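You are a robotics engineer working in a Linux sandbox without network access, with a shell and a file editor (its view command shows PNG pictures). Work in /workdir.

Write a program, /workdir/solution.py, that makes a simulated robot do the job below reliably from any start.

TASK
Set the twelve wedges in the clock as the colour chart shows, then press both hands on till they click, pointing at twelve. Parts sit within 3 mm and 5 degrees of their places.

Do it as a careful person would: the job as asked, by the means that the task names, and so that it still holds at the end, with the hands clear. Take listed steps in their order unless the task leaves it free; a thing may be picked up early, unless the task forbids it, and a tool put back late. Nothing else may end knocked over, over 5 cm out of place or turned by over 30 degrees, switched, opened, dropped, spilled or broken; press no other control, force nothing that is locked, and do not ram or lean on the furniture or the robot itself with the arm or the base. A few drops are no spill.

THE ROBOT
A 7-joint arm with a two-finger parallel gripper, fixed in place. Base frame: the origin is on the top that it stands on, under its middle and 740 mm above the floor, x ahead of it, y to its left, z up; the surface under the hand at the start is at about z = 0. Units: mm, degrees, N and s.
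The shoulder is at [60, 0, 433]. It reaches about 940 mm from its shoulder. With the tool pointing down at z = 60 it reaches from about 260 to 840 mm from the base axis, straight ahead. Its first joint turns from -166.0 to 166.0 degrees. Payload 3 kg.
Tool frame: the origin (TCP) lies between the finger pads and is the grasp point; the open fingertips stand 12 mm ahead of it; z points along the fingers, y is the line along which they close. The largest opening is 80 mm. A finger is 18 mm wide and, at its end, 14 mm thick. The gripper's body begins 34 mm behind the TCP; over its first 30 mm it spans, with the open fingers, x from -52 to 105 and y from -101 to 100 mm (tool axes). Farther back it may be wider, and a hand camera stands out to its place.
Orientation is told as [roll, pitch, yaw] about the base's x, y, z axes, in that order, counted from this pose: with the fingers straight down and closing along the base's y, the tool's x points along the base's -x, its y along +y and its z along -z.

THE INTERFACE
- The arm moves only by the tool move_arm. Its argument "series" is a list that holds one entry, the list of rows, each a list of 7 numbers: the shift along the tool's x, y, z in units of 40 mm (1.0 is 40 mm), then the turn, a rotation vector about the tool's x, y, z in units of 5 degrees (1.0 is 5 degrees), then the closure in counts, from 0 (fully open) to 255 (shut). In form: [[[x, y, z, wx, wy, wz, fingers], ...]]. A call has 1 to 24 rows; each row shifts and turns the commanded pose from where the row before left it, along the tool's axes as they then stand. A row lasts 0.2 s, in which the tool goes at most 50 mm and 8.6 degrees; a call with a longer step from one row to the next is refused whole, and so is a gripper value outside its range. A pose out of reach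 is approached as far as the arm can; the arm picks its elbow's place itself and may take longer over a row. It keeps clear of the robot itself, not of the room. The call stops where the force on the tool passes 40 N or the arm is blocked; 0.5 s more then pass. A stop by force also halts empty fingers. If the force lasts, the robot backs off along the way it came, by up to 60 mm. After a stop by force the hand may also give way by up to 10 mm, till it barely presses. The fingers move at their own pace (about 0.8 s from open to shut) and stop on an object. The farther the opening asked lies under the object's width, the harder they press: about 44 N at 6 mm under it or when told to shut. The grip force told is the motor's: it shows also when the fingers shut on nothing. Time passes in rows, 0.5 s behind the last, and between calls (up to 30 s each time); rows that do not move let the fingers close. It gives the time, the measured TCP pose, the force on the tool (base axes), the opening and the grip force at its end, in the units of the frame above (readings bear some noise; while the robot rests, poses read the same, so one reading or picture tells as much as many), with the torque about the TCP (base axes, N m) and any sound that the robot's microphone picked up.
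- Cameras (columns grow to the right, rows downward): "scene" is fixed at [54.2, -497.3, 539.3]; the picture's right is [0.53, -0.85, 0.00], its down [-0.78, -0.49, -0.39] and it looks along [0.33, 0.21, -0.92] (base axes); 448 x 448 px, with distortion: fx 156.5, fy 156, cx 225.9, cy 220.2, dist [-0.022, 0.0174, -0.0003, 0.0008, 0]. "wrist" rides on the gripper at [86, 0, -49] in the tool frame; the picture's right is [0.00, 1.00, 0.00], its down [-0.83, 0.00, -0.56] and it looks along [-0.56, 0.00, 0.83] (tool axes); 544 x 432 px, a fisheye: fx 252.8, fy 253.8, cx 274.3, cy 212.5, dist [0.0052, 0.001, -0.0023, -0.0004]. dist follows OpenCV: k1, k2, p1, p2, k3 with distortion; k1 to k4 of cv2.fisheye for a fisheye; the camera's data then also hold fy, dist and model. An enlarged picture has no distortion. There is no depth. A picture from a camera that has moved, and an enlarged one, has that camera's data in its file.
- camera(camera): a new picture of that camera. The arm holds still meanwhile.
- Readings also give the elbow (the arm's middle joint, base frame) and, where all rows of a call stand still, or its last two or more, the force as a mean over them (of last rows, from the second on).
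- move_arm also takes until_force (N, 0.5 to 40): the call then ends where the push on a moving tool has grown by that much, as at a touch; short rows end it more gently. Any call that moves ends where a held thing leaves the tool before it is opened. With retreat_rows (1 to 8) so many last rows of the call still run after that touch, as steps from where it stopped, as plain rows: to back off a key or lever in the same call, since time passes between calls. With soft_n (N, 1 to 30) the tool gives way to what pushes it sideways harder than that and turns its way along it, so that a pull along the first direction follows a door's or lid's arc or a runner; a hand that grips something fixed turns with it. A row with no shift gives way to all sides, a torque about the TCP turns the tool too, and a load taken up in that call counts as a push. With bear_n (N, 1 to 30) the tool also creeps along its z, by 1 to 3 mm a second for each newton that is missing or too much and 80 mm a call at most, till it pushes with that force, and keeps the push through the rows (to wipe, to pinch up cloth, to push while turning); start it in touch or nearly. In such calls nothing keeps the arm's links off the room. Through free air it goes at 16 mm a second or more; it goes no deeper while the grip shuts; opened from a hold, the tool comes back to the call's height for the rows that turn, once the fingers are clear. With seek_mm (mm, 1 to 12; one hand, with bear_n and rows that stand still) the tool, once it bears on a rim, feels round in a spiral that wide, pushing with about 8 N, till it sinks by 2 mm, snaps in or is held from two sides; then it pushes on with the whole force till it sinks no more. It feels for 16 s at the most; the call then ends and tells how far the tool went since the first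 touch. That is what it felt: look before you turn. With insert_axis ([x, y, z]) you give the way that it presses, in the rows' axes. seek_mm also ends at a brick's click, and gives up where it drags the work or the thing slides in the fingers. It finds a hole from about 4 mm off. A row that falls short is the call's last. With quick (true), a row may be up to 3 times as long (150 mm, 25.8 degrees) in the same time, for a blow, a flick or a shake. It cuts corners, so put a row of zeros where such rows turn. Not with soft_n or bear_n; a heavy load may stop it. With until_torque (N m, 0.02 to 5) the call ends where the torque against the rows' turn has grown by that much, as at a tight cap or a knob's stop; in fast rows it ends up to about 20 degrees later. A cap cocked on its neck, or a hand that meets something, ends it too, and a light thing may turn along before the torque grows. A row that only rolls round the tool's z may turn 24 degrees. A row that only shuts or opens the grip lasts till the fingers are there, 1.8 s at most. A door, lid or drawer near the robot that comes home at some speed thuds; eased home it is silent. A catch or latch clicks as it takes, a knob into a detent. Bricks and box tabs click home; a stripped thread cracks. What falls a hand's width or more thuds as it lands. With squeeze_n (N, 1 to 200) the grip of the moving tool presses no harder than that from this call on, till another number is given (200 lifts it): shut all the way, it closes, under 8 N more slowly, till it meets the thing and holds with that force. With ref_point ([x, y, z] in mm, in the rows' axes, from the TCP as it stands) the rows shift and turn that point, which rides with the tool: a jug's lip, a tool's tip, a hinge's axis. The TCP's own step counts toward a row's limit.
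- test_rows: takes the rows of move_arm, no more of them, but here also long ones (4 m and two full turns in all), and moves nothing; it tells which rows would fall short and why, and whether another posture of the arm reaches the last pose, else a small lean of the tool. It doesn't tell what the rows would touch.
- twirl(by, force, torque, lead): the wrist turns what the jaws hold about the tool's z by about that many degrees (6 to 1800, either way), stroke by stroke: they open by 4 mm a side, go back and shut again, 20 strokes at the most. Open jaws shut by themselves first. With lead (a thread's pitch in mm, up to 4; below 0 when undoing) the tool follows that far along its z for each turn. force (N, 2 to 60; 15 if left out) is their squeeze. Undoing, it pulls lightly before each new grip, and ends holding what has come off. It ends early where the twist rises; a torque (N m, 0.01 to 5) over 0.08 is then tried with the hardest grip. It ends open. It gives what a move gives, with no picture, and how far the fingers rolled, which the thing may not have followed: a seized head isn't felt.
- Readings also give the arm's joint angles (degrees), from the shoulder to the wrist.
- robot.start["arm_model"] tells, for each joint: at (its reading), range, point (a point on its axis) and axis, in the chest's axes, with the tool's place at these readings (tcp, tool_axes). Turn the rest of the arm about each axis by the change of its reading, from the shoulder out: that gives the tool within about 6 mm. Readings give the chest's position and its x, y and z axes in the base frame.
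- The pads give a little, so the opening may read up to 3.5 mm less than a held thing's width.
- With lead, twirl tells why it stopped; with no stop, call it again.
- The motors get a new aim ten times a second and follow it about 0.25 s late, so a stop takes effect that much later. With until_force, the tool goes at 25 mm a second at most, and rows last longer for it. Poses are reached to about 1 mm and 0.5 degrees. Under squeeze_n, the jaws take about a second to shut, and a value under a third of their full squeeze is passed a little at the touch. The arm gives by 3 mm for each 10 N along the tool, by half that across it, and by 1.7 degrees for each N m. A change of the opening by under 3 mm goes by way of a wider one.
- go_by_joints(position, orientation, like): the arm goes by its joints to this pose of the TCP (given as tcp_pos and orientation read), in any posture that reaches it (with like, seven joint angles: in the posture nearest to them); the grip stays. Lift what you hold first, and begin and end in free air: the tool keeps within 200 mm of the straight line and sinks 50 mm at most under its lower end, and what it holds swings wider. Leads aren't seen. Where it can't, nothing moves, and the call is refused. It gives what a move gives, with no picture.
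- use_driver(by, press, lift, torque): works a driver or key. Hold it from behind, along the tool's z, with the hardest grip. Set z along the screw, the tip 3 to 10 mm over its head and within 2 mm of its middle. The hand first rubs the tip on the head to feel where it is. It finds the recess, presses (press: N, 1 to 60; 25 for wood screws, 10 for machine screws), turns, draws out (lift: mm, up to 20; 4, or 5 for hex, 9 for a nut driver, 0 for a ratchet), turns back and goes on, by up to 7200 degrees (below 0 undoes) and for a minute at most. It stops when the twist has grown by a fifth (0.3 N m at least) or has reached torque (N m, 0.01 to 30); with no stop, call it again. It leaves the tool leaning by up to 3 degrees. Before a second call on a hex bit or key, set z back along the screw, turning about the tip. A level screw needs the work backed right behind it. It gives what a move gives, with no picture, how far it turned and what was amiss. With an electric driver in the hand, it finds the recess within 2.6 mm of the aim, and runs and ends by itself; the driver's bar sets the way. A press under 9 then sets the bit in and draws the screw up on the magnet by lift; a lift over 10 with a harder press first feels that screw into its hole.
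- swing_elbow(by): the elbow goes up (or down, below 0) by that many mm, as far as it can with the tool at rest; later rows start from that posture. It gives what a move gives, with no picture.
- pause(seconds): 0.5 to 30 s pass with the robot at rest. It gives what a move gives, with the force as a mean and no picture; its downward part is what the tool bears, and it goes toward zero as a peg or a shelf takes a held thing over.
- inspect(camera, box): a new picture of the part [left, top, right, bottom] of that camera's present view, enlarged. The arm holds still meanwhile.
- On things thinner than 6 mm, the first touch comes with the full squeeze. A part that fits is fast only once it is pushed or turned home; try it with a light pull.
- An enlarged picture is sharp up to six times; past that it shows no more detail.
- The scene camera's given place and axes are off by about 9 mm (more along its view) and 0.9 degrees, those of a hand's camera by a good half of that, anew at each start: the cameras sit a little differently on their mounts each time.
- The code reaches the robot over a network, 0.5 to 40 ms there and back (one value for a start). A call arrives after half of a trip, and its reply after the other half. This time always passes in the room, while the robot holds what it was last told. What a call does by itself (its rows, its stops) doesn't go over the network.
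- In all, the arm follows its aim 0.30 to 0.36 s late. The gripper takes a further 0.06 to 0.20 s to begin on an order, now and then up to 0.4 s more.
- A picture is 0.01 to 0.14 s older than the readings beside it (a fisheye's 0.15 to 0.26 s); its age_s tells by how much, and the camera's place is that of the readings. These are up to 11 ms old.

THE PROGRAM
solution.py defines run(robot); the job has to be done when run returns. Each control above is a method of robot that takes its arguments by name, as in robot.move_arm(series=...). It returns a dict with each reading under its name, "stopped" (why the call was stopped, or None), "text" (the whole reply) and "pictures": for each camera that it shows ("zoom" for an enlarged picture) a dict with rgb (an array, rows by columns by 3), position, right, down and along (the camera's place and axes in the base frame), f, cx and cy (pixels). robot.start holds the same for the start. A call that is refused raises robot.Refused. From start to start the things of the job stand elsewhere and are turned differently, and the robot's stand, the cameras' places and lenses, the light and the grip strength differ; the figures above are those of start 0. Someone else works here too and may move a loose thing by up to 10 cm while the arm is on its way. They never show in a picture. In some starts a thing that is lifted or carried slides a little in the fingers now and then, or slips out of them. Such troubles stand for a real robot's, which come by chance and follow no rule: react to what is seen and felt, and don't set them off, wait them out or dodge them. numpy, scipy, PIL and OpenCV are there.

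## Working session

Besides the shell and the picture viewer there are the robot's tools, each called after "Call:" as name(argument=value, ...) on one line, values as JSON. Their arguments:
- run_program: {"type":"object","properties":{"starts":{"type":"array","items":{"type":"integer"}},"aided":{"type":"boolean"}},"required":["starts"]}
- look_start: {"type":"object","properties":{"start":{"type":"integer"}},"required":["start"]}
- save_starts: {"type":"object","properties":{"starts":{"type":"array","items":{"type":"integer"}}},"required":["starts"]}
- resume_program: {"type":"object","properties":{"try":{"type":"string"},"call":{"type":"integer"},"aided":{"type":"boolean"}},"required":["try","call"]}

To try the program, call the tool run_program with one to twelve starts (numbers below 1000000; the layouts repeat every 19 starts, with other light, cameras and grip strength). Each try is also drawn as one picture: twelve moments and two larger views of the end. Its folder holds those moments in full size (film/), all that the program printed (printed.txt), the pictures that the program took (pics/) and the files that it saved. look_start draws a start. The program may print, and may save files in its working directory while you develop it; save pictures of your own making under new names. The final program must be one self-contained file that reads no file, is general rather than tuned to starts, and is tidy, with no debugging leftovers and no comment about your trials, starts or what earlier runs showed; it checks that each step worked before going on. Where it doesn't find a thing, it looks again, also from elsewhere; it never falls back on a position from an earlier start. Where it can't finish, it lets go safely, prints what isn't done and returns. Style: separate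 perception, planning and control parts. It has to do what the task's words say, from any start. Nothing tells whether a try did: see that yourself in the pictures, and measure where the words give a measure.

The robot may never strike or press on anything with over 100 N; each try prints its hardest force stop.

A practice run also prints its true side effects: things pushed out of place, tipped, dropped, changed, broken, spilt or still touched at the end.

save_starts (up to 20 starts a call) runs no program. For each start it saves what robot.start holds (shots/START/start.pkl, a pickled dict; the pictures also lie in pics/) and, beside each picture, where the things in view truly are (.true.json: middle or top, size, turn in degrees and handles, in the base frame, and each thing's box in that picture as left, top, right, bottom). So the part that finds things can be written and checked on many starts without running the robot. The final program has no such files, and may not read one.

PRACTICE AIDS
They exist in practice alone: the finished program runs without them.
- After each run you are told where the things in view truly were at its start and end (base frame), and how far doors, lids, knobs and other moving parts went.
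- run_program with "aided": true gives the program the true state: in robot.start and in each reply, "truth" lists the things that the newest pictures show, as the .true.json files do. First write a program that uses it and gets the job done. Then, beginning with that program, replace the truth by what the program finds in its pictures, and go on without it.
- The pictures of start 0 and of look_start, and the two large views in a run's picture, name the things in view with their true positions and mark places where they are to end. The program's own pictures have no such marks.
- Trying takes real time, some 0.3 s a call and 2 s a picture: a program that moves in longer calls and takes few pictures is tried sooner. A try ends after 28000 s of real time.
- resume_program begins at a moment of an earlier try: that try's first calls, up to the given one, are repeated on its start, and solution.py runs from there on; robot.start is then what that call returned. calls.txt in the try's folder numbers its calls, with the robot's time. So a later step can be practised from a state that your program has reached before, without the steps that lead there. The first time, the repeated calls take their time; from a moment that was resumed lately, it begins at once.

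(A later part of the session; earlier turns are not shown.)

```bash
cd /workdir; cat > devlib.py <<'E'
import numpy as np, pickle, json
from scipy.spatial.transform import Rotation as Rot
R0=np.diag([-1.,1,-1])
def ori2R(o): return Rot.from_euler('xyz',o,degrees=True).as_matrix()@R0
def Rz(a): return Rot.from_euler('z',a,degrees=True).as_matrix()
def Ry(a): return Rot.from_euler('y',a,degrees=True).as_matrix()
def Rx(a): return Rot.from_euler('x',a,degrees=True).as_matrix()
class A:
    def __init__(s,robot):
        s.r=robot; s.last=robot.start; s.g=0; s.log=[]; s.sync()
    def sync(s):
        s.p=np.array(s.last['tcp_pos'],float); s.R=ori2R(s.last['orientation'])
    def rows(s,p,R,step=45,turn=8,g=None):
        g=s.g if g is None else g
        rv=Rot.from_matrix(s.R.T@R).as_rotvec(degrees=True); d=np.array(p,float)-s.p
        n=max(1,int(np.ceil(max(np.linalg.norm(d)/step,np.linalg.norm(rv)/turn))))
        out=[];Rc=s.R.copy()
        for i in range(n):
            out.append([float(v) for v in [*(Rc.T@d/n/40),*(rv/n/5),g]]); Rc=Rc@Rot.from_rotvec(rv/n,degrees=True).as_matrix()
        return out
    def go(s,p,R=None,step=45,turn=8,**k):
        R=s.R if R is None else R
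        rows=s.rows(p,R,step,turn)
        for i in range(0,len(rows),24):
            s.last=s.r.move_arm(series=[rows[i:i+24]],**k)
            if s.last['stopped']: break
        s.sync()
        print('go',np.round(p,1),'->',s.last['tcp_pos'],s.last['orientation'],'F',s.last['contact_force'],s.last['stopped'],'t',s.last['clock'], list(s.last.get('pictures',{})))
        return s.last
    def grip(s,g,**k):
        s.g=g; s.last=s.r.move_arm(series=[[[0,0,0,0,0,0,g]]],**k); print('grip',g,s.last['finger_gap'],s.last['gripper_force'],s.last['stopped']); return s.last
    def keep(s,r,tag=''):
        s.log.append((tag,r)); pickle.dump(s.log,open('log.pkl','wb')); return r
    def cam(s,tag='',c='wrist'): return s.keep(s.r.camera(camera=c),tag)
    def zoom(s,box,tag='',c='wrist'): return s.keep(s.r.inspect(camera=c,box=[int(b) for b in box]),tag)
def project(pic,P):
    P=np.atleast_2d(P)-pic['position']; x=P@pic['right'];y=P@pic['down'];z=P@pic['along']
    fy=pic.get('fy',pic['f'])
    if pic.get('model')=='fisheye':
        r=np.hypot(x,y)+1e-9;t=np.arctan2(r,z);k=pic['dist'];td=t*(1+k[0]*t**2+k[1]*t**4+k[2]*t**6+k[3]*t**8);a=x*td/r;b=y*td/r
    else:
        a=x/z;b=y/z
        if pic.get('model')=='radial':
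            k=pic['dist'];r2=a*a+b*b;m=1+k[0]*r2+k[1]*r2**2+k[4]*r2**3
            a,b=a*m+2*k[2]*a*b+k[3]*(r2+2*a*a),b*m+k[2]*(r2+2*b*b)+2*k[3]*a*b
    return np.c_[pic['f']*a+pic['cx'],fy*b+pic['cy']]
def truth(r): return {t['name']:t for t in r['truth']} if isinstance(r['truth'],list) else {t['name']:t for t in r['truth']['things']}
def boxaround(pic,P,h):
    u=project(pic,P)[0]; return [u[0]-h,u[1]-h,u[0]+h,u[1]+h]
E
cat > solution.py <<'E'
import sys,os; sys.path.insert(0,'/workdir')
from devlib import *
def run(robot):
    print(os.getcwd(), [m for m in dir(robot) if not m.startswith('_')])
    a=A(robot); T=truth(robot.start)
    c=np.array(T['clock dial']['centre'])
    r=a.go([c[0]+86,c[1],200],R0); print(r['text']); print(r.keys())
    r=a.cam('dial'); print(r['text']); w=r['pictures']['wrist']
    r=a.zoom(boxaround(w,c,100),'dialzoom'); print(r['text']); print({k:(v if k!='rgb' else v.shape) for k,v in r['pictures']['zoom'].items()})
    a.go([c[0]+30,c[1],90],R0)
    w=a.cam('dial2')['pictures']['wrist']
    a.zoom(boxaround(w,c+[0,0,10],50),'post')
    a.go([c[0]-30,c[1],70],R0)
    w=a.cam('dial2')['pictures']['wrist']
    a.zoom(boxaround(w,c+[0,0,10],50),'post')
    for n in ['minute hand','hour hand','blue wedge']:
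        p=np.array(T[n]['centre'])
        a.go([a.p[0],a.p[1],130]); a.go([p[0]+40,p[1],130]); a.go([p[0]+40,p[1],90])
        w=a.cam(n)['pictures']['wrist']
        a.zoom(boxaround(w,p,70),n)
        a.go([p[0]-30,p[1],55])
        w=a.cam(n)['pictures']['wrist']
        a.zoom(boxaround(w,p,70),n)
    a.go([a.p[0],a.p[1],200])
E
```

```text
(no output)
```

Call:
run_program(starts=[0], aided=true)

```text
start 0: the program crashed; ended at 2 s after 3 calls; force stops 0; side effects: none; picture: runs/003_start0/film.png
truly, at the start (base frame, mm): clock dial middle [310.0, -214.0, 25.0], turned -96.0 degrees; yellow wedge middle [179.0, -529.0, 16.0], turned -5.0 degrees; orange wedge middle [266.0, -15.0, 19.0], turned 151.0 degrees; red wedge middle [328.0, -636.0, 11.0], turned 90.0 degrees; pink wedge middle [317.0, 77.0, 19.0], turned -86.0 degrees; purple wedge middle [234.0, 191.0, 15.0], turned 173.0 degrees; blue wedge middle [310.0, -427.0, 19.0], turned -92.0 degrees; teal wedge middle [368.0, 3.0, 19.0], turned 126.0 degrees; green wedge middle [145.0, -429.0, 11.0], turned 147.0 degrees; brown wedge middle [246.0, 96.0, 19.0], turned 128.0 degrees; black wedge middle [299.0, -502.0, 19.0], turned -32.0 degrees; grey wedge middle [308.0, 144.0, 19.0], turned -80.0 degrees; white wedge middle [100.0, -612.0, 11.0], turned -99.0 degrees; hour hand middle [371.0, 123.0, 14.0], turned 125.0 degrees; minute hand middle [373.0, -559.0, 15.0], turned -151.0 degrees; wedge board middle [315.0, -495.0, 4.0], turned -90.0 degrees
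truly, at the end (base frame, mm): clock dial middle [310.0, -214.0, 25.0], turned -96.0 degrees; yellow wedge middle [179.0, -529.0, 16.0], turned -5.0 degrees; orange wedge middle [266.0, -15.0, 19.0], turned 151.0 degrees; red wedge middle [328.0, -636.0, 11.0], turned 90.0 degrees; pink wedge middle [317.0, 77.0, 19.0], turned -86.0 degrees; purple wedge middle [234.0, 191.0, 15.0], turned 173.0 degrees; blue wedge middle [310.0, -427.0, 19.0], turned -92.0 degrees; teal wedge middle [368.0, 3.0, 19.0], turned 126.0 degrees; green wedge middle [145.0, -429.0, 11.0], turned 147.0 degrees; brown wedge middle [246.0, 96.0, 19.0], turned 128.0 degrees; black wedge middle [299.0, -502.0, 19.0], turned -32.0 degrees; grey wedge middle [308.0, 144.0, 19.0], turned -80.0 degrees; white wedge middle [100.0, -612.0, 11.0], turned -99.0 degrees; hour hand middle [371.0, 123.0, 14.0], turned 125.0 degrees; minute hand middle [373.0, -559.0, 15.0], turned -151.0 degrees; colour chart middle [595.0, -74.0, 133.0], turned -88.0 degrees
/workdir/runs/003_start0 ['Refused', 'start']
go [ 396. -214.  200.] -> [395.2, -213.1, 199.6] [0.0, 0.1, 0.0] F [-0.8, 0.1, -0.5] None t 1.6 []
clock: 1.6
tcp_pos: [395.2, -213.1, 199.6]
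orientation: [0.0, 0.1, 0.0]
contact_force: [-0.8, 0.1, -0.5]
wrist_torque: [0.02, -0.03, 0.02]
finger_gap: 80.0
gripper_force: 0.1
joint angles: [-43.7, 4.2, 10.7, 156.7, -2.6, 19.2, -30.6]
elbow: [149.4, -60.7, 744.1]
joints allow a turn about the tool's z of: [150.0, -180.0]
chest position: [-0.1, 0.1, 433.0]
chest axes: [[1.0, 0.0001, 0.0], [-0.0001, 1.0, 0.0], [0.0, 0.0, 1.0]]
dict_keys(['stopped', 'text', 'clock', 'tcp_pos', 'orientation', 'contact_force', 'wrist_torque', 'finger_gap', 'gripper_force', 'joint angles', 'elbow', "joints allow a turn about the tool's z of", 'chest position', 'chest axes', 'truth', 'pictures'])
taken
Traceback (most recent call last):
  File "solution.py", line 9, in run
    r=a.zoom(boxaround(w,c,100),'dialzoom'); print(r['text']); print({k:(v if k!='rgb' else v.shape) for k,v in r['pictures']['zoom'].items()})
  File "/workdir/devlib.py", line 35, in zoom
    def zoom(s,box,tag='',c='wrist'): return s.keep(s.r.inspect(camera=c,box=[int(b) for b in box]),tag)
                                                    ~~~~~~~~~~~^^^^^^^^^^^^^^^^^^^^^^^^^^^^^^^^^^^^
Refused: -37 is not a number from 0 to 432
```

```bash
cd /workdir; python3 - <<'E'
s=open('devlib.py').read()
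s=s.replace("    u=project(pic,P)[0]; return [u[0]-h,u[1]-h,u[0]+h,u[1]+h]","    u=project(pic,P)[0]; H,W=pic['rgb'].shape[:2]; u=np.clip(u,h,[W-h,H-h]); return [u[0]-h,u[1]-h,u[0]+h,u[1]+h]")
open('devlib.py','w').write(s)
s=open('solution.py').read()
s=s.replace("c[0]+86,c[1],200","c[0]+10,c[1],200").replace("boxaround(w,c,100)","boxaround(w,c,125)")
open('solution.py','w').write(s)
E
```

```text
(no output)
```

Call:
run_program(starts=[0], aided=true)

```text
start 0: the program ran to its end; ended at 24 s after 34 calls; force stops 0; side effects: none; picture: runs/004_start0/film.png
truly, at the start (base frame, mm): clock dial middle [310.0, -214.0, 25.0], turned -96.0 degrees; yellow wedge middle [179.0, -529.0, 16.0], turned -5.0 degrees; orange wedge middle [266.0, -15.0, 19.0], turned 151.0 degrees; red wedge middle [328.0, -636.0, 11.0], turned 90.0 degrees; pink wedge middle [317.0, 77.0, 19.0], turned -86.0 degrees; purple wedge middle [234.0, 191.0, 15.0], turned 173.0 degrees; blue wedge middle [310.0, -427.0, 19.0], turned -92.0 degrees; teal wedge middle [368.0, 3.0, 19.0], turned 126.0 degrees; green wedge middle [145.0, -429.0, 11.0], turned 147.0 degrees; brown wedge middle [246.0, 96.0, 19.0], turned 128.0 degrees; black wedge middle [299.0, -502.0, 19.0], turned -32.0 degrees; grey wedge middle [308.0, 144.0, 19.0], turned -80.0 degrees; white wedge middle [100.0, -612.0, 11.0], turned -99.0 degrees; hour hand middle [371.0, 123.0, 14.0], turned 125.0 degrees; minute hand middle [373.0, -559.0, 15.0], turned -151.0 degrees; wedge board middle [315.0, -495.0, 4.0], turned -90.0 degrees
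truly, at the end (base frame, mm): clock dial middle [310.0, -214.0, 25.0], turned -96.0 degrees; yellow wedge middle [179.0, -529.0, 16.0], turned -5.0 degrees; orange wedge middle [266.0, -15.0, 19.0], turned 151.0 degrees; red wedge middle [328.0, -636.0, 11.0], turned 90.0 degrees; pink wedge middle [317.0, 77.0, 19.0], turned -86.0 degrees; purple wedge middle [234.0, 191.0, 15.0], turned 173.0 degrees; blue wedge middle [310.0, -427.0, 19.0], turned -92.0 degrees; teal wedge middle [368.0, 3.0, 19.0], turned 126.0 degrees; green wedge middle [145.0, -429.0, 11.0], turned 147.0 degrees; brown wedge middle [246.0, 96.0, 19.0], turned 128.0 degrees; black wedge middle [299.0, -502.0, 19.0], turned -32.0 degrees; grey wedge middle [308.0, 144.0, 19.0], turned -80.0 degrees; white wedge middle [100.0, -612.0, 11.0], turned -99.0 degrees; hour hand middle [371.0, 123.0, 14.0], turned 125.0 degrees; minute hand middle [373.0, -559.0, 15.0], turned -151.0 degrees; wedge board middle [315.0, -495.0, 4.0], turned -90.0 degrees
0.2, -0.5] None t 1.4 []
clock: 1.4
tcp_pos: [319.0, -213.2, 199.8]
orientation: [-0.1, 0.0, 0.0]
contact_force: [-0.6, 0.2, -0.5]
wrist_torque: [0.01, -0.01, 0.01]
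finger_gap: 80.0
gripper_force: 0.1
joint angles: [-47.0, -3.5, 8.0, 167.6, 1.3, 15.8, -40.3]
elbow: [114.4, -37.7, 755.1]
joints allow a turn about the tool's z of: [160.0, -170.0]
chest position: [-0.1, 0.1, 433.0]
chest axes: [[1.0, 0.0, 0.0], [0.0, 1.0, 0.0], [0.0, 0.0, 1.0]]
dict_keys(['stopped', 'text', 'clock', 'tcp_pos', 'orientation', 'contact_force', 'wrist_torque', 'finger_gap', 'gripper_force', 'joint angles', 'elbow', "joints allow a turn about the tool's z of", 'chest position', 'chest axes', 'truth', 'pictures'])
taken
1.56 times; it has an f, cx and cy of its own
{'position': array([ 233.1, -212.9,  248.2]), 'right': array([ 0.0015,  1.    , -0.0027]), 'down': array([8.277e-01, 4.000e-04, 5.612e-01]), 'along': array([ 0.5612, -0.0031, -0.8277]), 'f': 393.4, 'cx': 275.5, 'cy': 431.4, 'age_s': 0.236, 'rgb': (544, 544, 3)}
go [ 340. -214.   90.] -> [340.3, -214.6, 90.0] [0.0, 0.1, 0.0] F [0.2, -0.8, -0.2] None t 2.7 []
go [ 280. -214.   70.] -> [280.0, -212.9, 70.8] [0.0, -0.1, 0.1] F [-0.1, 0.0, -0.3] None t 3.8 []
go [ 280.  -212.9  130. ] -> [279.8, -213.5, 129.5] [-0.1, 0.0, 0.1] F [0.7, -0.3, 0.1] None t 4.8 []
go [ 413. -559.  130.] -> [410.9, -559.8, 129.1] [0.3, 0.1, 0.0] F [0.2, 0.0, -0.2] None t 7.2 []
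go [ 413. -559.   90.] -> [413.8, -558.1, 90.2] [0.0, 0.0, 0.0] F [-0.2, 1.0, -0.4] None t 8.1 []
go [ 343. -559.   55.] -> [344.0, -560.1, 56.3] [0.0, -0.1, 0.1] F [-0.2, 0.5, -0.3] None t 9.2 []
go [ 344.  -560.1  130. ] -> [344.4, -558.8, 129.3] [-0.1, 0.0, 0.1] F [-0.9, 0.7, 0.3] None t 10.2 []
go [411. 123. 130.] -> [412.3, 120.6, 131.0] [-0.1, 0.0, 0.0] F [-0.2, 0.4, -1.1] None t 14.2 []
go [411. 123.  90.] -> [409.8, 123.2, 89.6] [0.0, 0.1, 0.1] F [-0.2, 0.3, 0.4] None t 15.0 []
go [341. 123.  55.] -> [340.7, 124.8, 54.3] [0.0, -0.1, 0.0] F [-0.1, 0.4, -0.2] None t 16.1 []
go [340.7 124.8 130. ] -> [341.6, 124.6, 130.9] [0.0, -0.1, 0.1] F [-0.5, -0.3, 0.2] None t 17.2 []
go [ 350. -427.  130.] -> [351.0, -427.8, 128.2] [0.2, 0.0, 0.1] F [-0.6, 1.2, -0.1] None t 20.4 []
go [ 350. -427.   90.] -> [349.5, -426.6, 90.3] [0.0, 0.0, 0.0] F [-0.8, 0.6, -0.6] None t 21.2 []
go [ 280. -427.   55.] -> [280.2, -426.5, 54.3] [0.0, -0.1, 0.1] F [-1.5, -0.1, -0.5] None t 22.4 []
go [ 280.2 -426.5  200. ] -> [280.2, -426.6, 201.0] [0.0, 0.0, 0.1] F [-0.1, -1.1, 1.2] None t 24.0 []
```

```bash
cd /workdir; ls runs/004_start0 runs/004_start0/pics | tr '\n' ' '; cat > mont.py <<'E'
import sys,cv2,numpy as np
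out=sys.argv[1]; n=int(sys.argv[2]); fs=sys.argv[3:]
ims=[cv2.imread(f) for f in fs]
H=max(i.shape[0] for i in ims);W=max(i.shape[1] for i in ims)
ims=[cv2.copyMakeBorder(i,0,H-i.shape[0],0,W-i.shape[1],0) for i in ims]
for i,f in zip(ims,fs): cv2.putText(i,f.split('/')[-1][:-4],(4,16),0,0.5,(0,255,255),1)
while len(ims)%n: ims.append(ims[0]*0)
cv2.imwrite(out,np.vstack([np.hstack(ims[i:i+n]) for i in range(0,len(ims),n)]))
E
python3 mont.py v/a.png 3 runs/004_start0/pics/*zoom*.png
```

```text
runs/004_start0: calls.txt film film.png log.pkl pics printed.txt solution.py  runs/004_start0/pics: 000_scene.json 000_scene.png 000_wrist.json 000_wrist.png 002_wrist.json 002_wrist.png 003_zoom.json 003_zoom.png 005_wrist.json 005_wrist.png 006_zoom.json 006_zoom.png 008_wrist.json 008_wrist.png 009_zoom.json 009_zoom.png 014_wrist.json 014_wrist.png 015_zoom.json 015_zoom.png 017_wrist.json 017_wrist.png 018_zoom.json 018_zoom.png 023_wrist.json 023_wrist.png 024_zoom.json 024_zoom.png 026_wrist.json 026_wrist.png 027_zoom.json 027_zoom.png 032_wrist.json 032_wrist.png 033_zoom.json 033_zoom.png 035_wrist.json 035_wrist.png 036_zoom.json 036_zoom.png 
```

View /workdir/v/a.png

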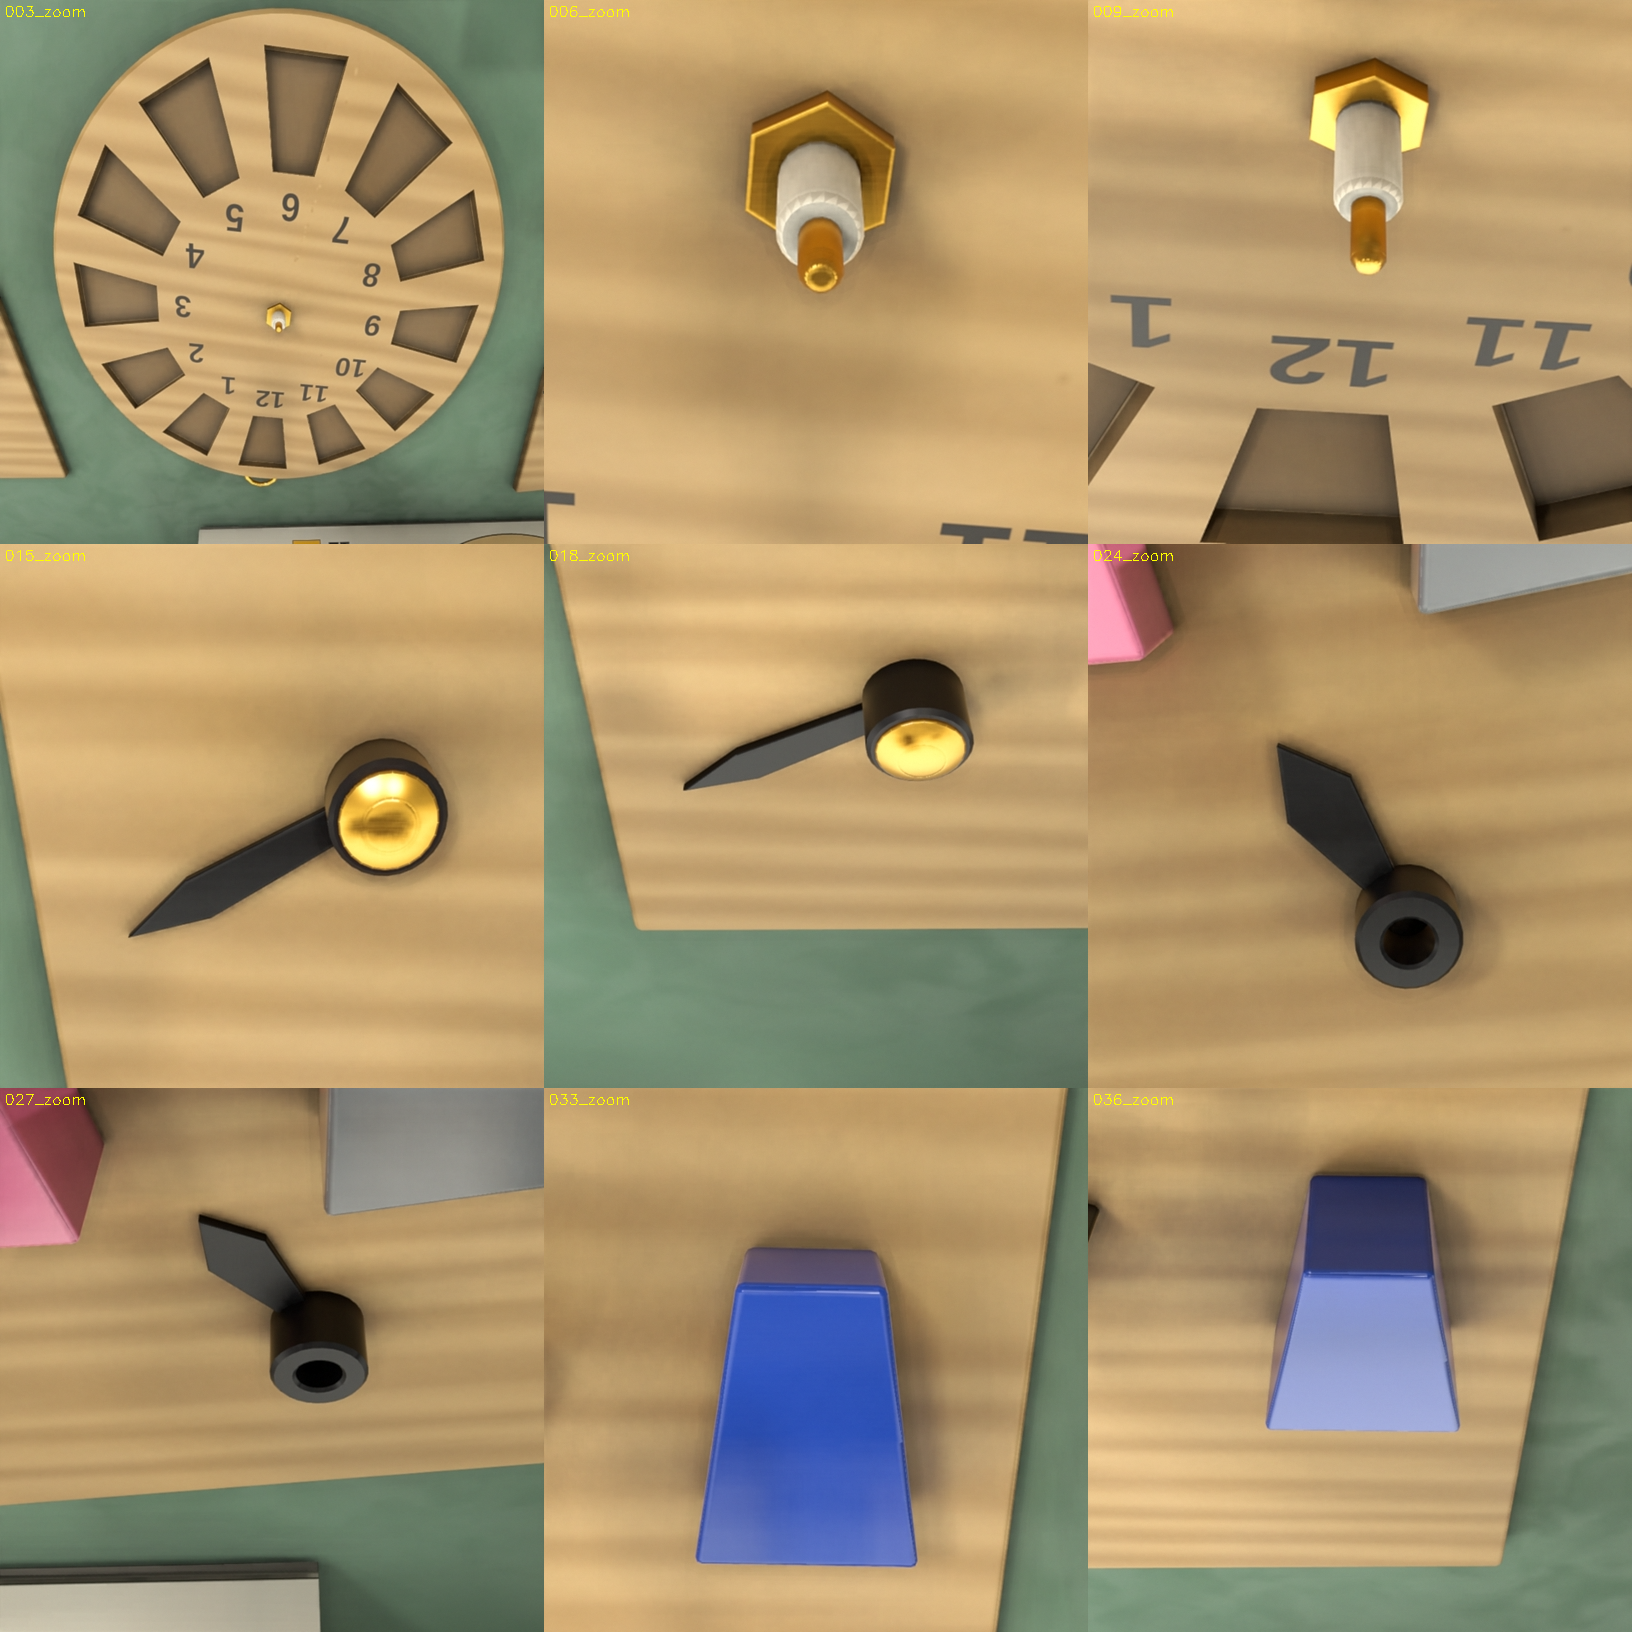

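```bash
cd /workdir; cat >> devlib.py <<'E'
CAMP=np.array([86.,0,-49]); CAMA=np.array([-0.56,0,0.83])
def lookpose(P,dist,yaw,tilt):
    """tool pose with camera looking at P; tilt 0 = tool vertical, 34 = camera looking straight down"""
    R=Rz(yaw)@Ry(tilt)@R0
    return np.array(P,float)-R@(CAMP+CAMA*dist),R
E
cat > solution.py <<'E'
import sys,os,time; sys.path.insert(0,'/workdir')
from devlib import *
def run(robot):
    t0=time.time()
    a=A(robot); T=truth(robot.start)
    c=np.array(T['clock dial']['centre'])
    def shot(tag,P,dist,yaw,tilt,h):
        p,R=lookpose(P,dist,yaw,tilt); a.go(p,R)
        w=a.cam(tag+'_f')['pictures']['wrist']; a.zoom(boxaround(w,P,h),tag)
    for dist,yaw,tilt in [(300,0,20),(300,-45,10),(300,-100,20),(260,-150,25),(260,-70,34),(300,0,0),(300,50,20),(280,100,30),(200,0,30)]:
        shot('dial',c,dist,yaw,tilt,130 if dist>250 else 170)
    for dist,yaw,tilt in [(130,0,0),(150,-60,-15),(140,-120,0),(130,40,10)]:
        shot('post',c+[0,0,10],dist,yaw,tilt,50)
    a.go(a.p+[0,0,80])
    for n in ['minute hand','blue wedge']:
        p=np.array(T[n]['centre'])
        for dist,yaw,tilt in [(150,0,25),(150,-60,0),(150,-130,0),(160,40,0)]:
            shot(n,p,dist,yaw,tilt,65)
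    a.go([380,-200,200],R0); a.go([380,100,200],R0)
    p=np.array(T['hour hand']['centre'])
    for dist,yaw,tilt in [(150,0,25),(150,-60,0),(150,60,0),(160,20,0)]:
        shot('hour hand',p,dist,yaw,tilt,65)
    a.go([380,100,300],R0)
    for P,dist,yaw,tilt in [([200,0,50],400,0,45),([200,-100,50],400,-60,45),([200,100,50],400,60,45)]:
        shot('plate',P,dist,yaw,tilt,150)
    a.go([350,-70,300],R0)
    for P,dist,yaw,tilt in [([590,-74,133],400,0,0),([590,-74,133],400,-25,0),([590,-74,133],400,25,0)]:
        shot('chart',P,dist,yaw,tilt,150)
    print('real',time.time()-t0)
E
```

```text
(no output)
```

Call:
run_program(starts=[0], aided=true)

```text
start 0: the program ran to its end; ended at 83 s after 98 calls; force stops 0; side effects: none; picture: runs/005_start0/film.png
truly, at the start (base frame, mm): clock dial middle [310.0, -214.0, 25.0], turned -96.0 degrees; yellow wedge middle [179.0, -529.0, 16.0], turned -5.0 degrees; orange wedge middle [266.0, -15.0, 19.0], turned 151.0 degrees; red wedge middle [328.0, -636.0, 11.0], turned 90.0 degrees; pink wedge middle [317.0, 77.0, 19.0], turned -86.0 degrees; purple wedge middle [234.0, 191.0, 15.0], turned 173.0 degrees; blue wedge middle [310.0, -427.0, 19.0], turned -92.0 degrees; teal wedge middle [368.0, 3.0, 19.0], turned 126.0 degrees; green wedge middle [145.0, -429.0, 11.0], turned 147.0 degrees; brown wedge middle [246.0, 96.0, 19.0], turned 128.0 degrees; black wedge middle [299.0, -502.0, 19.0], turned -32.0 degrees; grey wedge middle [308.0, 144.0, 19.0], turned -80.0 degrees; white wedge middle [100.0, -612.0, 11.0], turned -99.0 degrees; hour hand middle [371.0, 123.0, 14.0], turned 125.0 degrees; minute hand middle [373.0, -559.0, 15.0], turned -151.0 degrees; wedge board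 middle [315.0, -495.0, 4.0], turned -90.0 degrees
truly, at the end (base frame, mm): clock dial middle [310.0, -214.0, 25.0], turned -96.0 degrees; yellow wedge middle [179.0, -529.0, 16.0], turned -5.0 degrees; orange wedge middle [266.0, -15.0, 19.0], turned 151.0 degrees; red wedge middle [328.0, -636.0, 11.0], turned 90.0 degrees; pink wedge middle [317.0, 77.0, 19.0], turned -86.0 degrees; purple wedge middle [234.0, 191.0, 15.0], turned 173.0 degrees; blue wedge middle [310.0, -427.0, 19.0], turned -92.0 degrees; teal wedge middle [368.0, 3.0, 19.0], turned 126.0 degrees; green wedge middle [145.0, -429.0, 11.0], turned 147.0 degrees; brown wedge middle [246.0, 96.0, 19.0], turned 128.0 degrees; black wedge middle [299.0, -502.0, 19.0], turned -32.0 degrees; grey wedge middle [308.0, 144.0, 19.0], turned -80.0 degrees; white wedge middle [100.0, -612.0, 11.0], turned -99.0 degrees; hour hand middle [371.0, 123.0, 14.0], turned 125.0 degrees; minute hand middle [373.0, -559.0, 15.0], turned -151.0 degrees; colour chart middle [595.0, -74.0, 133.0], turned -88.0 degrees
1.9] [-0.1, -0.1, -120.0] F [0.2, 0.2, -0.5] None t 27.7 []
go [ 327.8 -199.1   90.7] -> [328.1, -199.6, 91.4] [-0.1, 9.9, 40.3] F [0.0, -0.6, 0.0] None t 32.6 []
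go [ 328.1 -199.6  171.4] -> [328.3, -199.7, 170.6] [0.0, 9.8, 40.1] F [0.2, 0.7, -0.6] None t 33.7 []
go [ 406.7 -559.    82.6] -> [385.8, -466.7, 104.3] [1.4, 21.4, 10.8] F [-0.9, 0.1, 0.5] None t 35.9 []
go [ 374.  -560.7   90.5] -> [385.9, -466.6, 104.4] [0.8, 21.1, 9.6] F [0.2, 0.2, 0.0] None t 36.8 []
go [ 371.7 -560.5   90.5] -> [385.9, -466.5, 104.5] [0.3, 20.9, 8.5] F [0.0, 0.1, 0.1] None t 37.7 []
go [ 370.2 -561.3   98.8] -> [384.8, -466.9, 104.3] [0.5, 20.4, 9.0] F [0.0, -0.8, 0.0] None t 38.6 []
go [ 343.7 -427.    86.6] -> [343.5, -427.1, 88.3] [-0.1, 24.7, 0.1] F [-0.6, 0.5, -0.7] None t 39.8 []
go [ 311.  -428.7   94.5] -> [310.5, -429.0, 93.3] [-0.2, 0.0, -59.9] F [0.2, 1.2, 0.7] None t 42.3 []
go [ 308.7 -428.5   94.5] -> [309.3, -429.0, 95.1] [-0.3, -0.1, -130.0] F [-0.3, 0.1, -0.2] None t 44.9 []
go [ 307.2 -429.3  102.8] -> [307.4, -428.9, 100.5] [0.0, -0.2, 40.1] F [-1.0, 0.3, -0.2] None t 50.0 []
go [ 380 -200  200] -> [378.7, -199.7, 200.3] [0.0, -0.2, -0.3] F [-0.1, 0.3, 0.3] None t 52.0 []
go [380 100 200] -> [379.7, 99.7, 200.4] [-0.4, 0.0, 0.0] F [1.1, 0.4, 0.3] None t 54.0 []
go [404.7 123.   81.6] -> [404.5, 123.4, 81.2] [0.4, 25.1, 0.5] F [-0.6, 0.0, 0.4] None t 55.4 []
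go [372.  121.3  89.5] -> [372.2, 122.0, 89.8] [0.2, 0.0, -60.3] F [-0.6, 0.8, 0.7] None t 58.0 []
go [372.  124.7  89.5] -> [372.9, 124.4, 89.4] [0.0, 0.1, 60.2] F [0.8, -1.0, 0.4] None t 61.9 []
go [367.6 121.8  97.8] -> [366.6, 121.5, 97.9] [0.1, -0.1, 19.9] F [-0.3, -0.9, -0.1] None t 63.9 []
go [380 100 300] -> [381.7, 101.4, 300.9] [-0.3, 0.0, 0.2] F [0.3, -0.6, 0.2] None t 65.7 []
go [302.5   0.  347.7] -> [302.1, 0.3, 346.8] [0.3, 44.8, 0.3] F [0.2, -0.3, 0.4] None t 67.5 []
go [ 251.3 -188.8  347.7] -> [250.3, -189.0, 348.5] [-0.2, 45.4, -60.4] F [-0.4, 0.2, -0.4] None t 69.9 []
go [251.3 188.8 347.7] -> [250.0, 189.3, 345.0] [0.2, 45.6, 60.2] F [0.0, -0.8, -0.1] None t 74.9 []
go [350 -70 300] -> [350.7, -71.8, 301.4] [-0.1, -0.3, 0.1] F [0.2, -0.4, -0.3] None t 77.9 []
go [452. -74. 416.] -> [452.7, -73.8, 413.6] [0.2, 0.1, 0.1] F [0.5, -0.3, 0.6] None t 79.3 []
go [464.9 -15.7 416. ] -> [465.0, -14.9, 417.4] [-0.1, -0.1, -25.1] F [0.3, -0.3, 0.3] None t 80.9 []
go [ 464.9 -132.3  416. ] -> [464.3, -133.1, 415.8] [0.0, -0.2, 25.3] F [-0.2, 0.1, -1.0] None t 83.1 []
real 173.24981427192688
```

```bash
cd /workdir; head -16 runs/005_start0/printed.txt; sed -n '42,52p' runs/005_start0/calls.txt | cut -c1-330; python3 - <<'E'
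import pickle
L=pickle.load(open('/workdir/runs/005_start0/log.pkl','rb'))
for t,r in L[:4]+L[-2:]:
    for c,p in r['pictures'].items(): print(t,c,{k:(v if k!='rgb' else v.shape) for k,v in p.items()})
print(L[0][1].keys())
E
python3 mont.py v/a.jpg 5 $(ls runs/005_start0/pics/*zoom*.png | sed -n '1,13p;18,31p')
```

```text
go [ 301.3 -214.   241. ] -> [300.8, -213.5, 241.1] [-0.3, 20.0, 0.1] F [0.2, -0.2, 0.3] None t 1.3 []
go [ 277.5 -181.5  236.2] -> [277.1, -181.5, 235.4] [0.1, 10.0, -45.3] F [0.2, 0.3, -0.8] None t 3.2 []
go [ 311.5 -205.5  241. ] -> [313.4, -205.5, 241.6] [-0.2, 20.5, -99.9] F [0.2, 0.4, 0.1] None t 5.3 []
go [ 295.7 -222.2  201.4] -> [294.5, -222.6, 200.8] [0.4, 24.8, -150.0] F [-0.8, 0.5, -0.9] None t 7.4 []
go [ 325.  -255.2  196.6] -> [324.5, -254.4, 197.2] [-0.2, 34.1, -70.0] F [-0.4, -0.1, 0.2] None t 10.3 []
go [ 228. -214.  225.] -> [228.9, -214.7, 225.0] [-0.1, -0.3, -0.1] F [-0.1, 0.1, -0.6] None t 13.9 []
go [ 304.4 -220.6  241. ] -> [305.2, -219.4, 240.8] [0.2, 20.1, 50.4] F [-0.6, -0.7, 0.1] None t 16.0 []
go [ 304.7 -184.1  219.2] -> [304.3, -184.9, 219.1] [-0.2, 30.0, 100.0] F [0.4, -0.3, 0.8] None t 18.3 []
go [ 346.  -214.   139.3] -> [345.0, -214.4, 139.0] [-0.2, 30.3, -0.3] F [-0.2, 0.9, -0.2] None t 21.6 []
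go [ 323.2 -214.    93.9] -> [323.3, -213.0, 94.4] [0.3, -0.1, 0.3] F [1.2, 0.2, 0.4] None t 23.1 []
go [ 301.2 -198.8  108.4] -> [301.0, -199.0, 108.0] [0.0, -15.3, -60.4] F [-0.8, 0.5, -0.6] None t 25.4 []
go [ 306.2 -220.6  102.2] -> [306.7, -220.1, 101.9] [-0.1, -0.1, -120.0] F [0.2, 0.2, -0.5] None t 27.7 []
go [ 327.8 -199.1   90.7] -> [328.1, -199.6, 91.4] [-0.1, 9.9, 40.3] F [0.0, -0.6, 0.0] None t 32.6 []
go [ 328.1 -199.6  171.4] -> [328.3, -199.7, 170.6] [0.0, 9.8, 40.1] F [0.2, 0.7, -0.6] None t 33.7 []
go [ 406.7 -559.    82.6] -> [385.8, -466.7, 104.3] [1.4, 21.4, 10.8] F [-0.9, 0.1, 0.5] None t 35.9 []
go [ 374.  -560.7   90.5] -> [385.9, -466.6, 104.4] [0.8, 21.1, 9.6] F [0.2, 0.2, 0.0] None t 36.8 []
42 35.9 s camera
43 35.9 s inspect
44 36.8 s move_arm
45 36.8 s camera
46 36.8 s inspect
47 37.7 s move_arm
48 37.7 s camera
49 37.7 s inspect
50 38.6 s move_arm
51 38.6 s camera
52 38.7 s inspect
dial_f wrist {'position': array([ 236.8, -213.1,  316. ]), 'right': array([-0.0011,  1.    , -0.0046]), 'down': array([0.9694, 0.0022, 0.2453]), 'along': array([ 0.2453, -0.0043, -0.9694]), 'f': 252.8, 'cx': 274.3, 'cy': 212.5, 'fy': 253.8, 'dist': array([ 0.0052,  0.001 , -0.0023, -0.0004]), 'model': 'fisheye', 'age_s': 0.249, 'rgb': (432, 544, 3)}
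dial zoom {'position': array([ 236.9, -213.1,  315.9]), 'right': array([-0.0011,  1.    , -0.0043]), 'down': array([0.9696, 0.0021, 0.2446]), 'along': array([ 0.2447, -0.004 , -0.9696]), 'f': 434.0, 'cx': 272.6, 'cy': 273.2, 'age_s': 0.236, 'rgb': (544, 544, 3)}
dial_f wrist {'position': array([ 223.7, -127.1,  298.4]), 'right': array([0.712 , 0.7022, 0.0014]), 'down': array([ 0.6401, -0.6499,  0.4097]), 'along': array([ 0.2886, -0.2908, -0.9123]), 'f': 252.8, 'cx': 274.3, 'cy': 212.5, 'fy': 253.8, 'dist': array([ 0.0052,  0.001 , -0.0023, -0.0004]), 'model': 'fisheye', 'age_s': 0.238, 'rgb': (432, 544, 3)}
dial zoom {'position': array([ 223.7, -127.1,  298.4]), 'right': array([0.7117, 0.7024, 0.0014]), 'down': array([ 0.6404, -0.6497,  0.4098]), 'along': array([ 0.2887, -0.2907, -0.9122]), 'f': 434.0, 'cx': 272.6, 'cy': 273.2, 'age_s': 0.235, 'rgb': (544, 544, 3)}
chart_f wrist {'position': array([ 386.8, -169.7,  464.1]), 'right': array([-4.253e-01,  9.051e-01,  3.000e-04]), 'down': array([0.7473, 0.351 , 0.5644]), 'along': array([ 0.5107,  0.2402, -0.8255]), 'f': 252.8, 'cx': 274.3, 'cy': 212.5, 'fy': 253.8, 'dist': array([ 0.0052,  0.001 , -0.0023, -0.0004]), 'model': 'fisheye', 'age_s': 0.249, 'rgb': (432, 544, 3)}
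chart zoom {'position': array([ 386.7, -169.5,  464.1]), 'right': array([-4.244e-01,  9.055e-01, -2.000e-04]), 'down': array([0.7476, 0.3505, 0.5642]), 'along': array([ 0.511 ,  0.2393, -0.8256]), 'f': 346.6, 'cx': 272.5, 'cy': 275.5, 'age_s': 0.23, 'rgb': (544, 544, 3)}
dict_keys(['stopped', 'text', 'taken', 'truth', 'pictures'])
```

View /workdir/v/a.jpg

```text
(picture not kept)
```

```bash
cd /workdir; cat > solution.py <<'E'
import sys,os,time; sys.path.insert(0,'/workdir')
from devlib import *
def run(robot):
    a=A(robot); print(robot.start['text'])
    p,R=lookpose([373,-559,15],150,0,25)
    rows=a.rows(p,R)
    print(robot.test_rows(series=[rows]))
    r=a.go(p,R); print(r['text'])
    print(robot.test_rows(series=[a.rows(p,R)])['text'])
    r=a.go([400,0,250],R0); print(r['text'])
    for P,R in [([250,0,30],R0),([200,0,30],R0),([200,0,30],Rz(180)@R0),([200,0,30],Rz(90)@R0),([200,0,30],Ry(20)@R0),([170,0,30],Rz(90)@R0),([860,0,20],R0),([890,0,20],Ry(-20)@R0)]:
        t0=time.time(); r=robot.test_rows(series=[a.rows(P,R,1000,1000)]); print(P,r['text'],time.time()-t0)
E
grep -n move_arm runs/005_start0/calls.txt | sed -n '14,18p'
```

```text
40:40 33.7 s move_arm
41:41 35.9 s move_arm
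44:44 36.8 s move_arm
47:47 37.7 s move_arm
50:50 38.6 s move_arm
```

Call:
resume_program(try="runs/005_start0", call=40)

```text
start 0: the program ran to its end; ended at 39 s after 12 calls; force stops 0; side effects: none; picture: runs/006_start0/film.png
truly, at the start (base frame, mm): clock dial middle [310.0, -214.0, 25.0], turned -96.0 degrees; yellow wedge middle [179.0, -529.0, 16.0], turned -5.0 degrees; orange wedge middle [266.0, -15.0, 19.0], turned 151.0 degrees; red wedge middle [328.0, -636.0, 11.0], turned 90.0 degrees; pink wedge middle [317.0, 77.0, 19.0], turned -86.0 degrees; purple wedge middle [234.0, 191.0, 15.0], turned 173.0 degrees; blue wedge middle [310.0, -427.0, 19.0], turned -92.0 degrees; teal wedge middle [368.0, 3.0, 19.0], turned 126.0 degrees; green wedge middle [145.0, -429.0, 11.0], turned 147.0 degrees; brown wedge middle [246.0, 96.0, 19.0], turned 128.0 degrees; black wedge middle [299.0, -502.0, 19.0], turned -32.0 degrees; grey wedge middle [308.0, 144.0, 19.0], turned -80.0 degrees; white wedge middle [100.0, -612.0, 11.0], turned -99.0 degrees; hour hand middle [371.0, 123.0, 14.0], turned 125.0 degrees; minute hand middle [373.0, -559.0, 15.0], turned -151.0 degrees; wedge board middle [315.0, -495.0, 4.0], turned -90.0 degrees
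truly, at the end (base frame, mm): clock dial middle [310.0, -214.0, 25.0], turned -96.0 degrees; yellow wedge middle [179.0, -529.0, 16.0], turned -5.0 degrees; orange wedge middle [266.0, -15.0, 19.0], turned 151.0 degrees; red wedge middle [328.0, -636.0, 11.0], turned 90.0 degrees; pink wedge middle [317.0, 77.0, 19.0], turned -86.0 degrees; purple wedge middle [234.0, 191.0, 15.0], turned 173.0 degrees; blue wedge middle [310.0, -427.0, 19.0], turned -92.0 degrees; teal wedge middle [368.0, 3.0, 19.0], turned 126.0 degrees; green wedge middle [145.0, -429.0, 11.0], turned 147.0 degrees; brown wedge middle [246.0, 96.0, 19.0], turned 128.0 degrees; black wedge middle [299.0, -502.0, 19.0], turned -32.0 degrees; grey wedge middle [308.0, 144.0, 19.0], turned -80.0 degrees; white wedge middle [100.0, -612.0, 11.0], turned -99.0 degrees; hour hand middle [371.0, 123.0, 14.0], turned 125.0 degrees; minute hand middle [373.0, -559.0, 15.0], turned -151.0 degrees; colour chart middle [595.0, -74.0, 133.0], turned -88.0 degrees
 is at the shoulder); short by 14.0 mm and 2.0 degrees)
joints allow a turn about the tool's z of: [210.0, -110.0]
chest position: [-0.1, 0.1, 433.0]
chest axes: [[1.0, 0.0, 0.0], [0.0, 1.0, 0.0], [0.0, 0.0, 1.0]]
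would fall short: row 1, 2, 3 (row 1: joint 1, 2 at its end (1 is at the shoulder); short by 32.0 mm and 4.0 degrees; another posture of the arm reaches the last pose)
go [400   0 250] -> [398.7, 0.2, 250.0] [-0.1, -0.3, -0.1] F [0.9, 0.0, 0.8] None t 38.8 []
clock: 38.8
tcp_pos: [398.7, 0.2, 250.0]
orientation: [-0.1, -0.3, -0.1]
contact_force: [0.9, 0.0, 0.8]
wrist_torque: [0.0, 0.0, -0.01]
finger_gap: 80.0
gripper_force: 0.1
joint angles: [-71.4, -72.6, 84.1, 160.1, 78.6, 75.4, -50.8]
elbow: [40.5, 309.3, 535.8]
joints allow a turn about the tool's z of: [170.0, -160.0]
chest position: [-0.2, 0.1, 433.0]
chest axes: [[1.0, 0.0002, 0.0], [-0.0002, 1.0, 0.0], [0.0, 0.0, 1.0]]
[250, 0, 30] would fall short: row 1 (row 1: the arm would meet the robot's body; short by 8.0 mm and 0.0 degrees; no clear posture reaches the last pose from here; it does with the tool turned by [-11.0, 11.0, 0.0] degrees about the base axes) 1.015343189239502
[200, 0, 30] would fall short: row 1 (row 1: the arm would meet the robot's body; short by 105.0 mm and 0.0 degrees; no clear posture reaches the last pose from here) 0.40778231620788574
[200, 0, 30] would fall short: row 1 (row 1: the arm would meet the robot's body; short by 8.0 mm and 5.0 degrees; no clear posture reaches the last pose from here; it does with the tool turned by [15.0, 0.0, 0.0] degrees about the base axes) 0.5560543537139893
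[200, 0, 30] would fall short: row 1 (row 1: the arm would meet the robot's body; short by 82.0 mm and 25.0 degrees; no clear posture reaches the last pose from here) 0.3715689182281494
[200, 0, 30] would fall short: row 1 (row 1: the arm would meet the robot's body; short by 73.0 mm and 5.0 degrees; no clear posture reaches the last pose from here; it does with the tool turned by [-20.0, 21.0, 7.0] degrees about the base axes) 0.3044896125793457
[170, 0, 30] would fall short: row 1 (row 1: the arm would meet the robot's body; short by 110.0 mm and 32.0 degrees; no clear posture reaches the last pose from here) 0.3847620487213135
[860, 0, 20] would fall short: row 1 (row 1: joint 1, 2 at its end (1 is at the shoulder); short by 25.0 mm and 0.0 degrees; no clear posture reaches the last pose from here) 0.45040369033813477
[890, 0, 20] every row is in reach 0.42825841903686523
```

```bash
cd /workdir; head -32 runs/006_start0/printed.txt | cut -c1-400
```

```text
clock: 33.7
tcp_pos: [328.3, -199.9, 170.9]
orientation: [0.0, 9.8, 40.1]
contact_force: [0.5, -0.1, 0.1]
wrist_torque: [-0.03, 0.06, 0.0]
finger_gap: 80.0
gripper_force: 0.1
joint angles: [-121.6, -35.2, 107.4, 160.1, 61.8, 29.4, -112.6]
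elbow: [232.4, 132.1, 678.0]
joints allow a turn about the tool's z of: [240.0, -150.0]
chest position: [-0.1, 0.1, 433.0]
chest axes: [[1.0, 0.0, 0.0], [0.0, 1.0, 0.0], [0.0, 0.0, 1.0]]
{'stopped': None, 'text': 'would fall short: row 7, 8, 9 (row 7: joint 1, 2 at its end (1 is at the shoulder); short by 14.0 mm and 2.0 degrees; another posture of the arm reaches the last pose)', 'would fall short': 'row 7, 8, 9 (row 7: joint 1, 2 at its end (1 is at the shoulder); short by 14.0 mm and 2.0 degrees; another posture of the arm reaches the last pose)', 'pictures': {}}
go [ 406.7 -559.    82.6] -> [385.6, -465.4, 104.1] [1.4, 21.4, 10.8] F [0.1, -0.8, -0.3] None t 35.8 []
clock: 35.8
tcp_pos: [385.6, -465.4, 104.1]
orientation: [1.4, 21.4, 10.8]
contact_force: [0.1, -0.8, -0.3]
wrist_torque: [-0.01, 0.01, 0.0]
finger_gap: 80.0
gripper_force: 0.0
joint angles: [-163.7, -98.3, 101.8, 105.4, 79.6, 78.7, -97.5]
elbow: [380.9, 7.5, 371.8]
out of reach, approached as far as the arm can: row 7 (row 7: joint 1, 2 at its end (1 is at the shoulder); short by 14.0 mm and 2.0 degrees)
joints allow a turn about the tool's z of: [210.0, -110.0]
chest position: [-0.1, 0.1, 433.0]
chest axes: [[1.0, 0.0, 0.0], [0.0, 1.0, 0.0], [0.0, 0.0, 1.0]]
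would fall short: row 1, 2, 3 (row 1: joint 1, 2 at its end (1 is at the shoulder); short by 32.0 mm and 4.0 degrees; another posture of the arm reaches the last pose)
go [400   0 250] -> [398.7, 0.2, 250.0] [-0.1, -0.3, -0.1] F [0.9, 0.0, 0.8] None t 38.8 []
clock: 38.8
tcp_pos: [398.7, 0.2, 250.0]
orientation: [-0.1, -0.3, -0.1]
```

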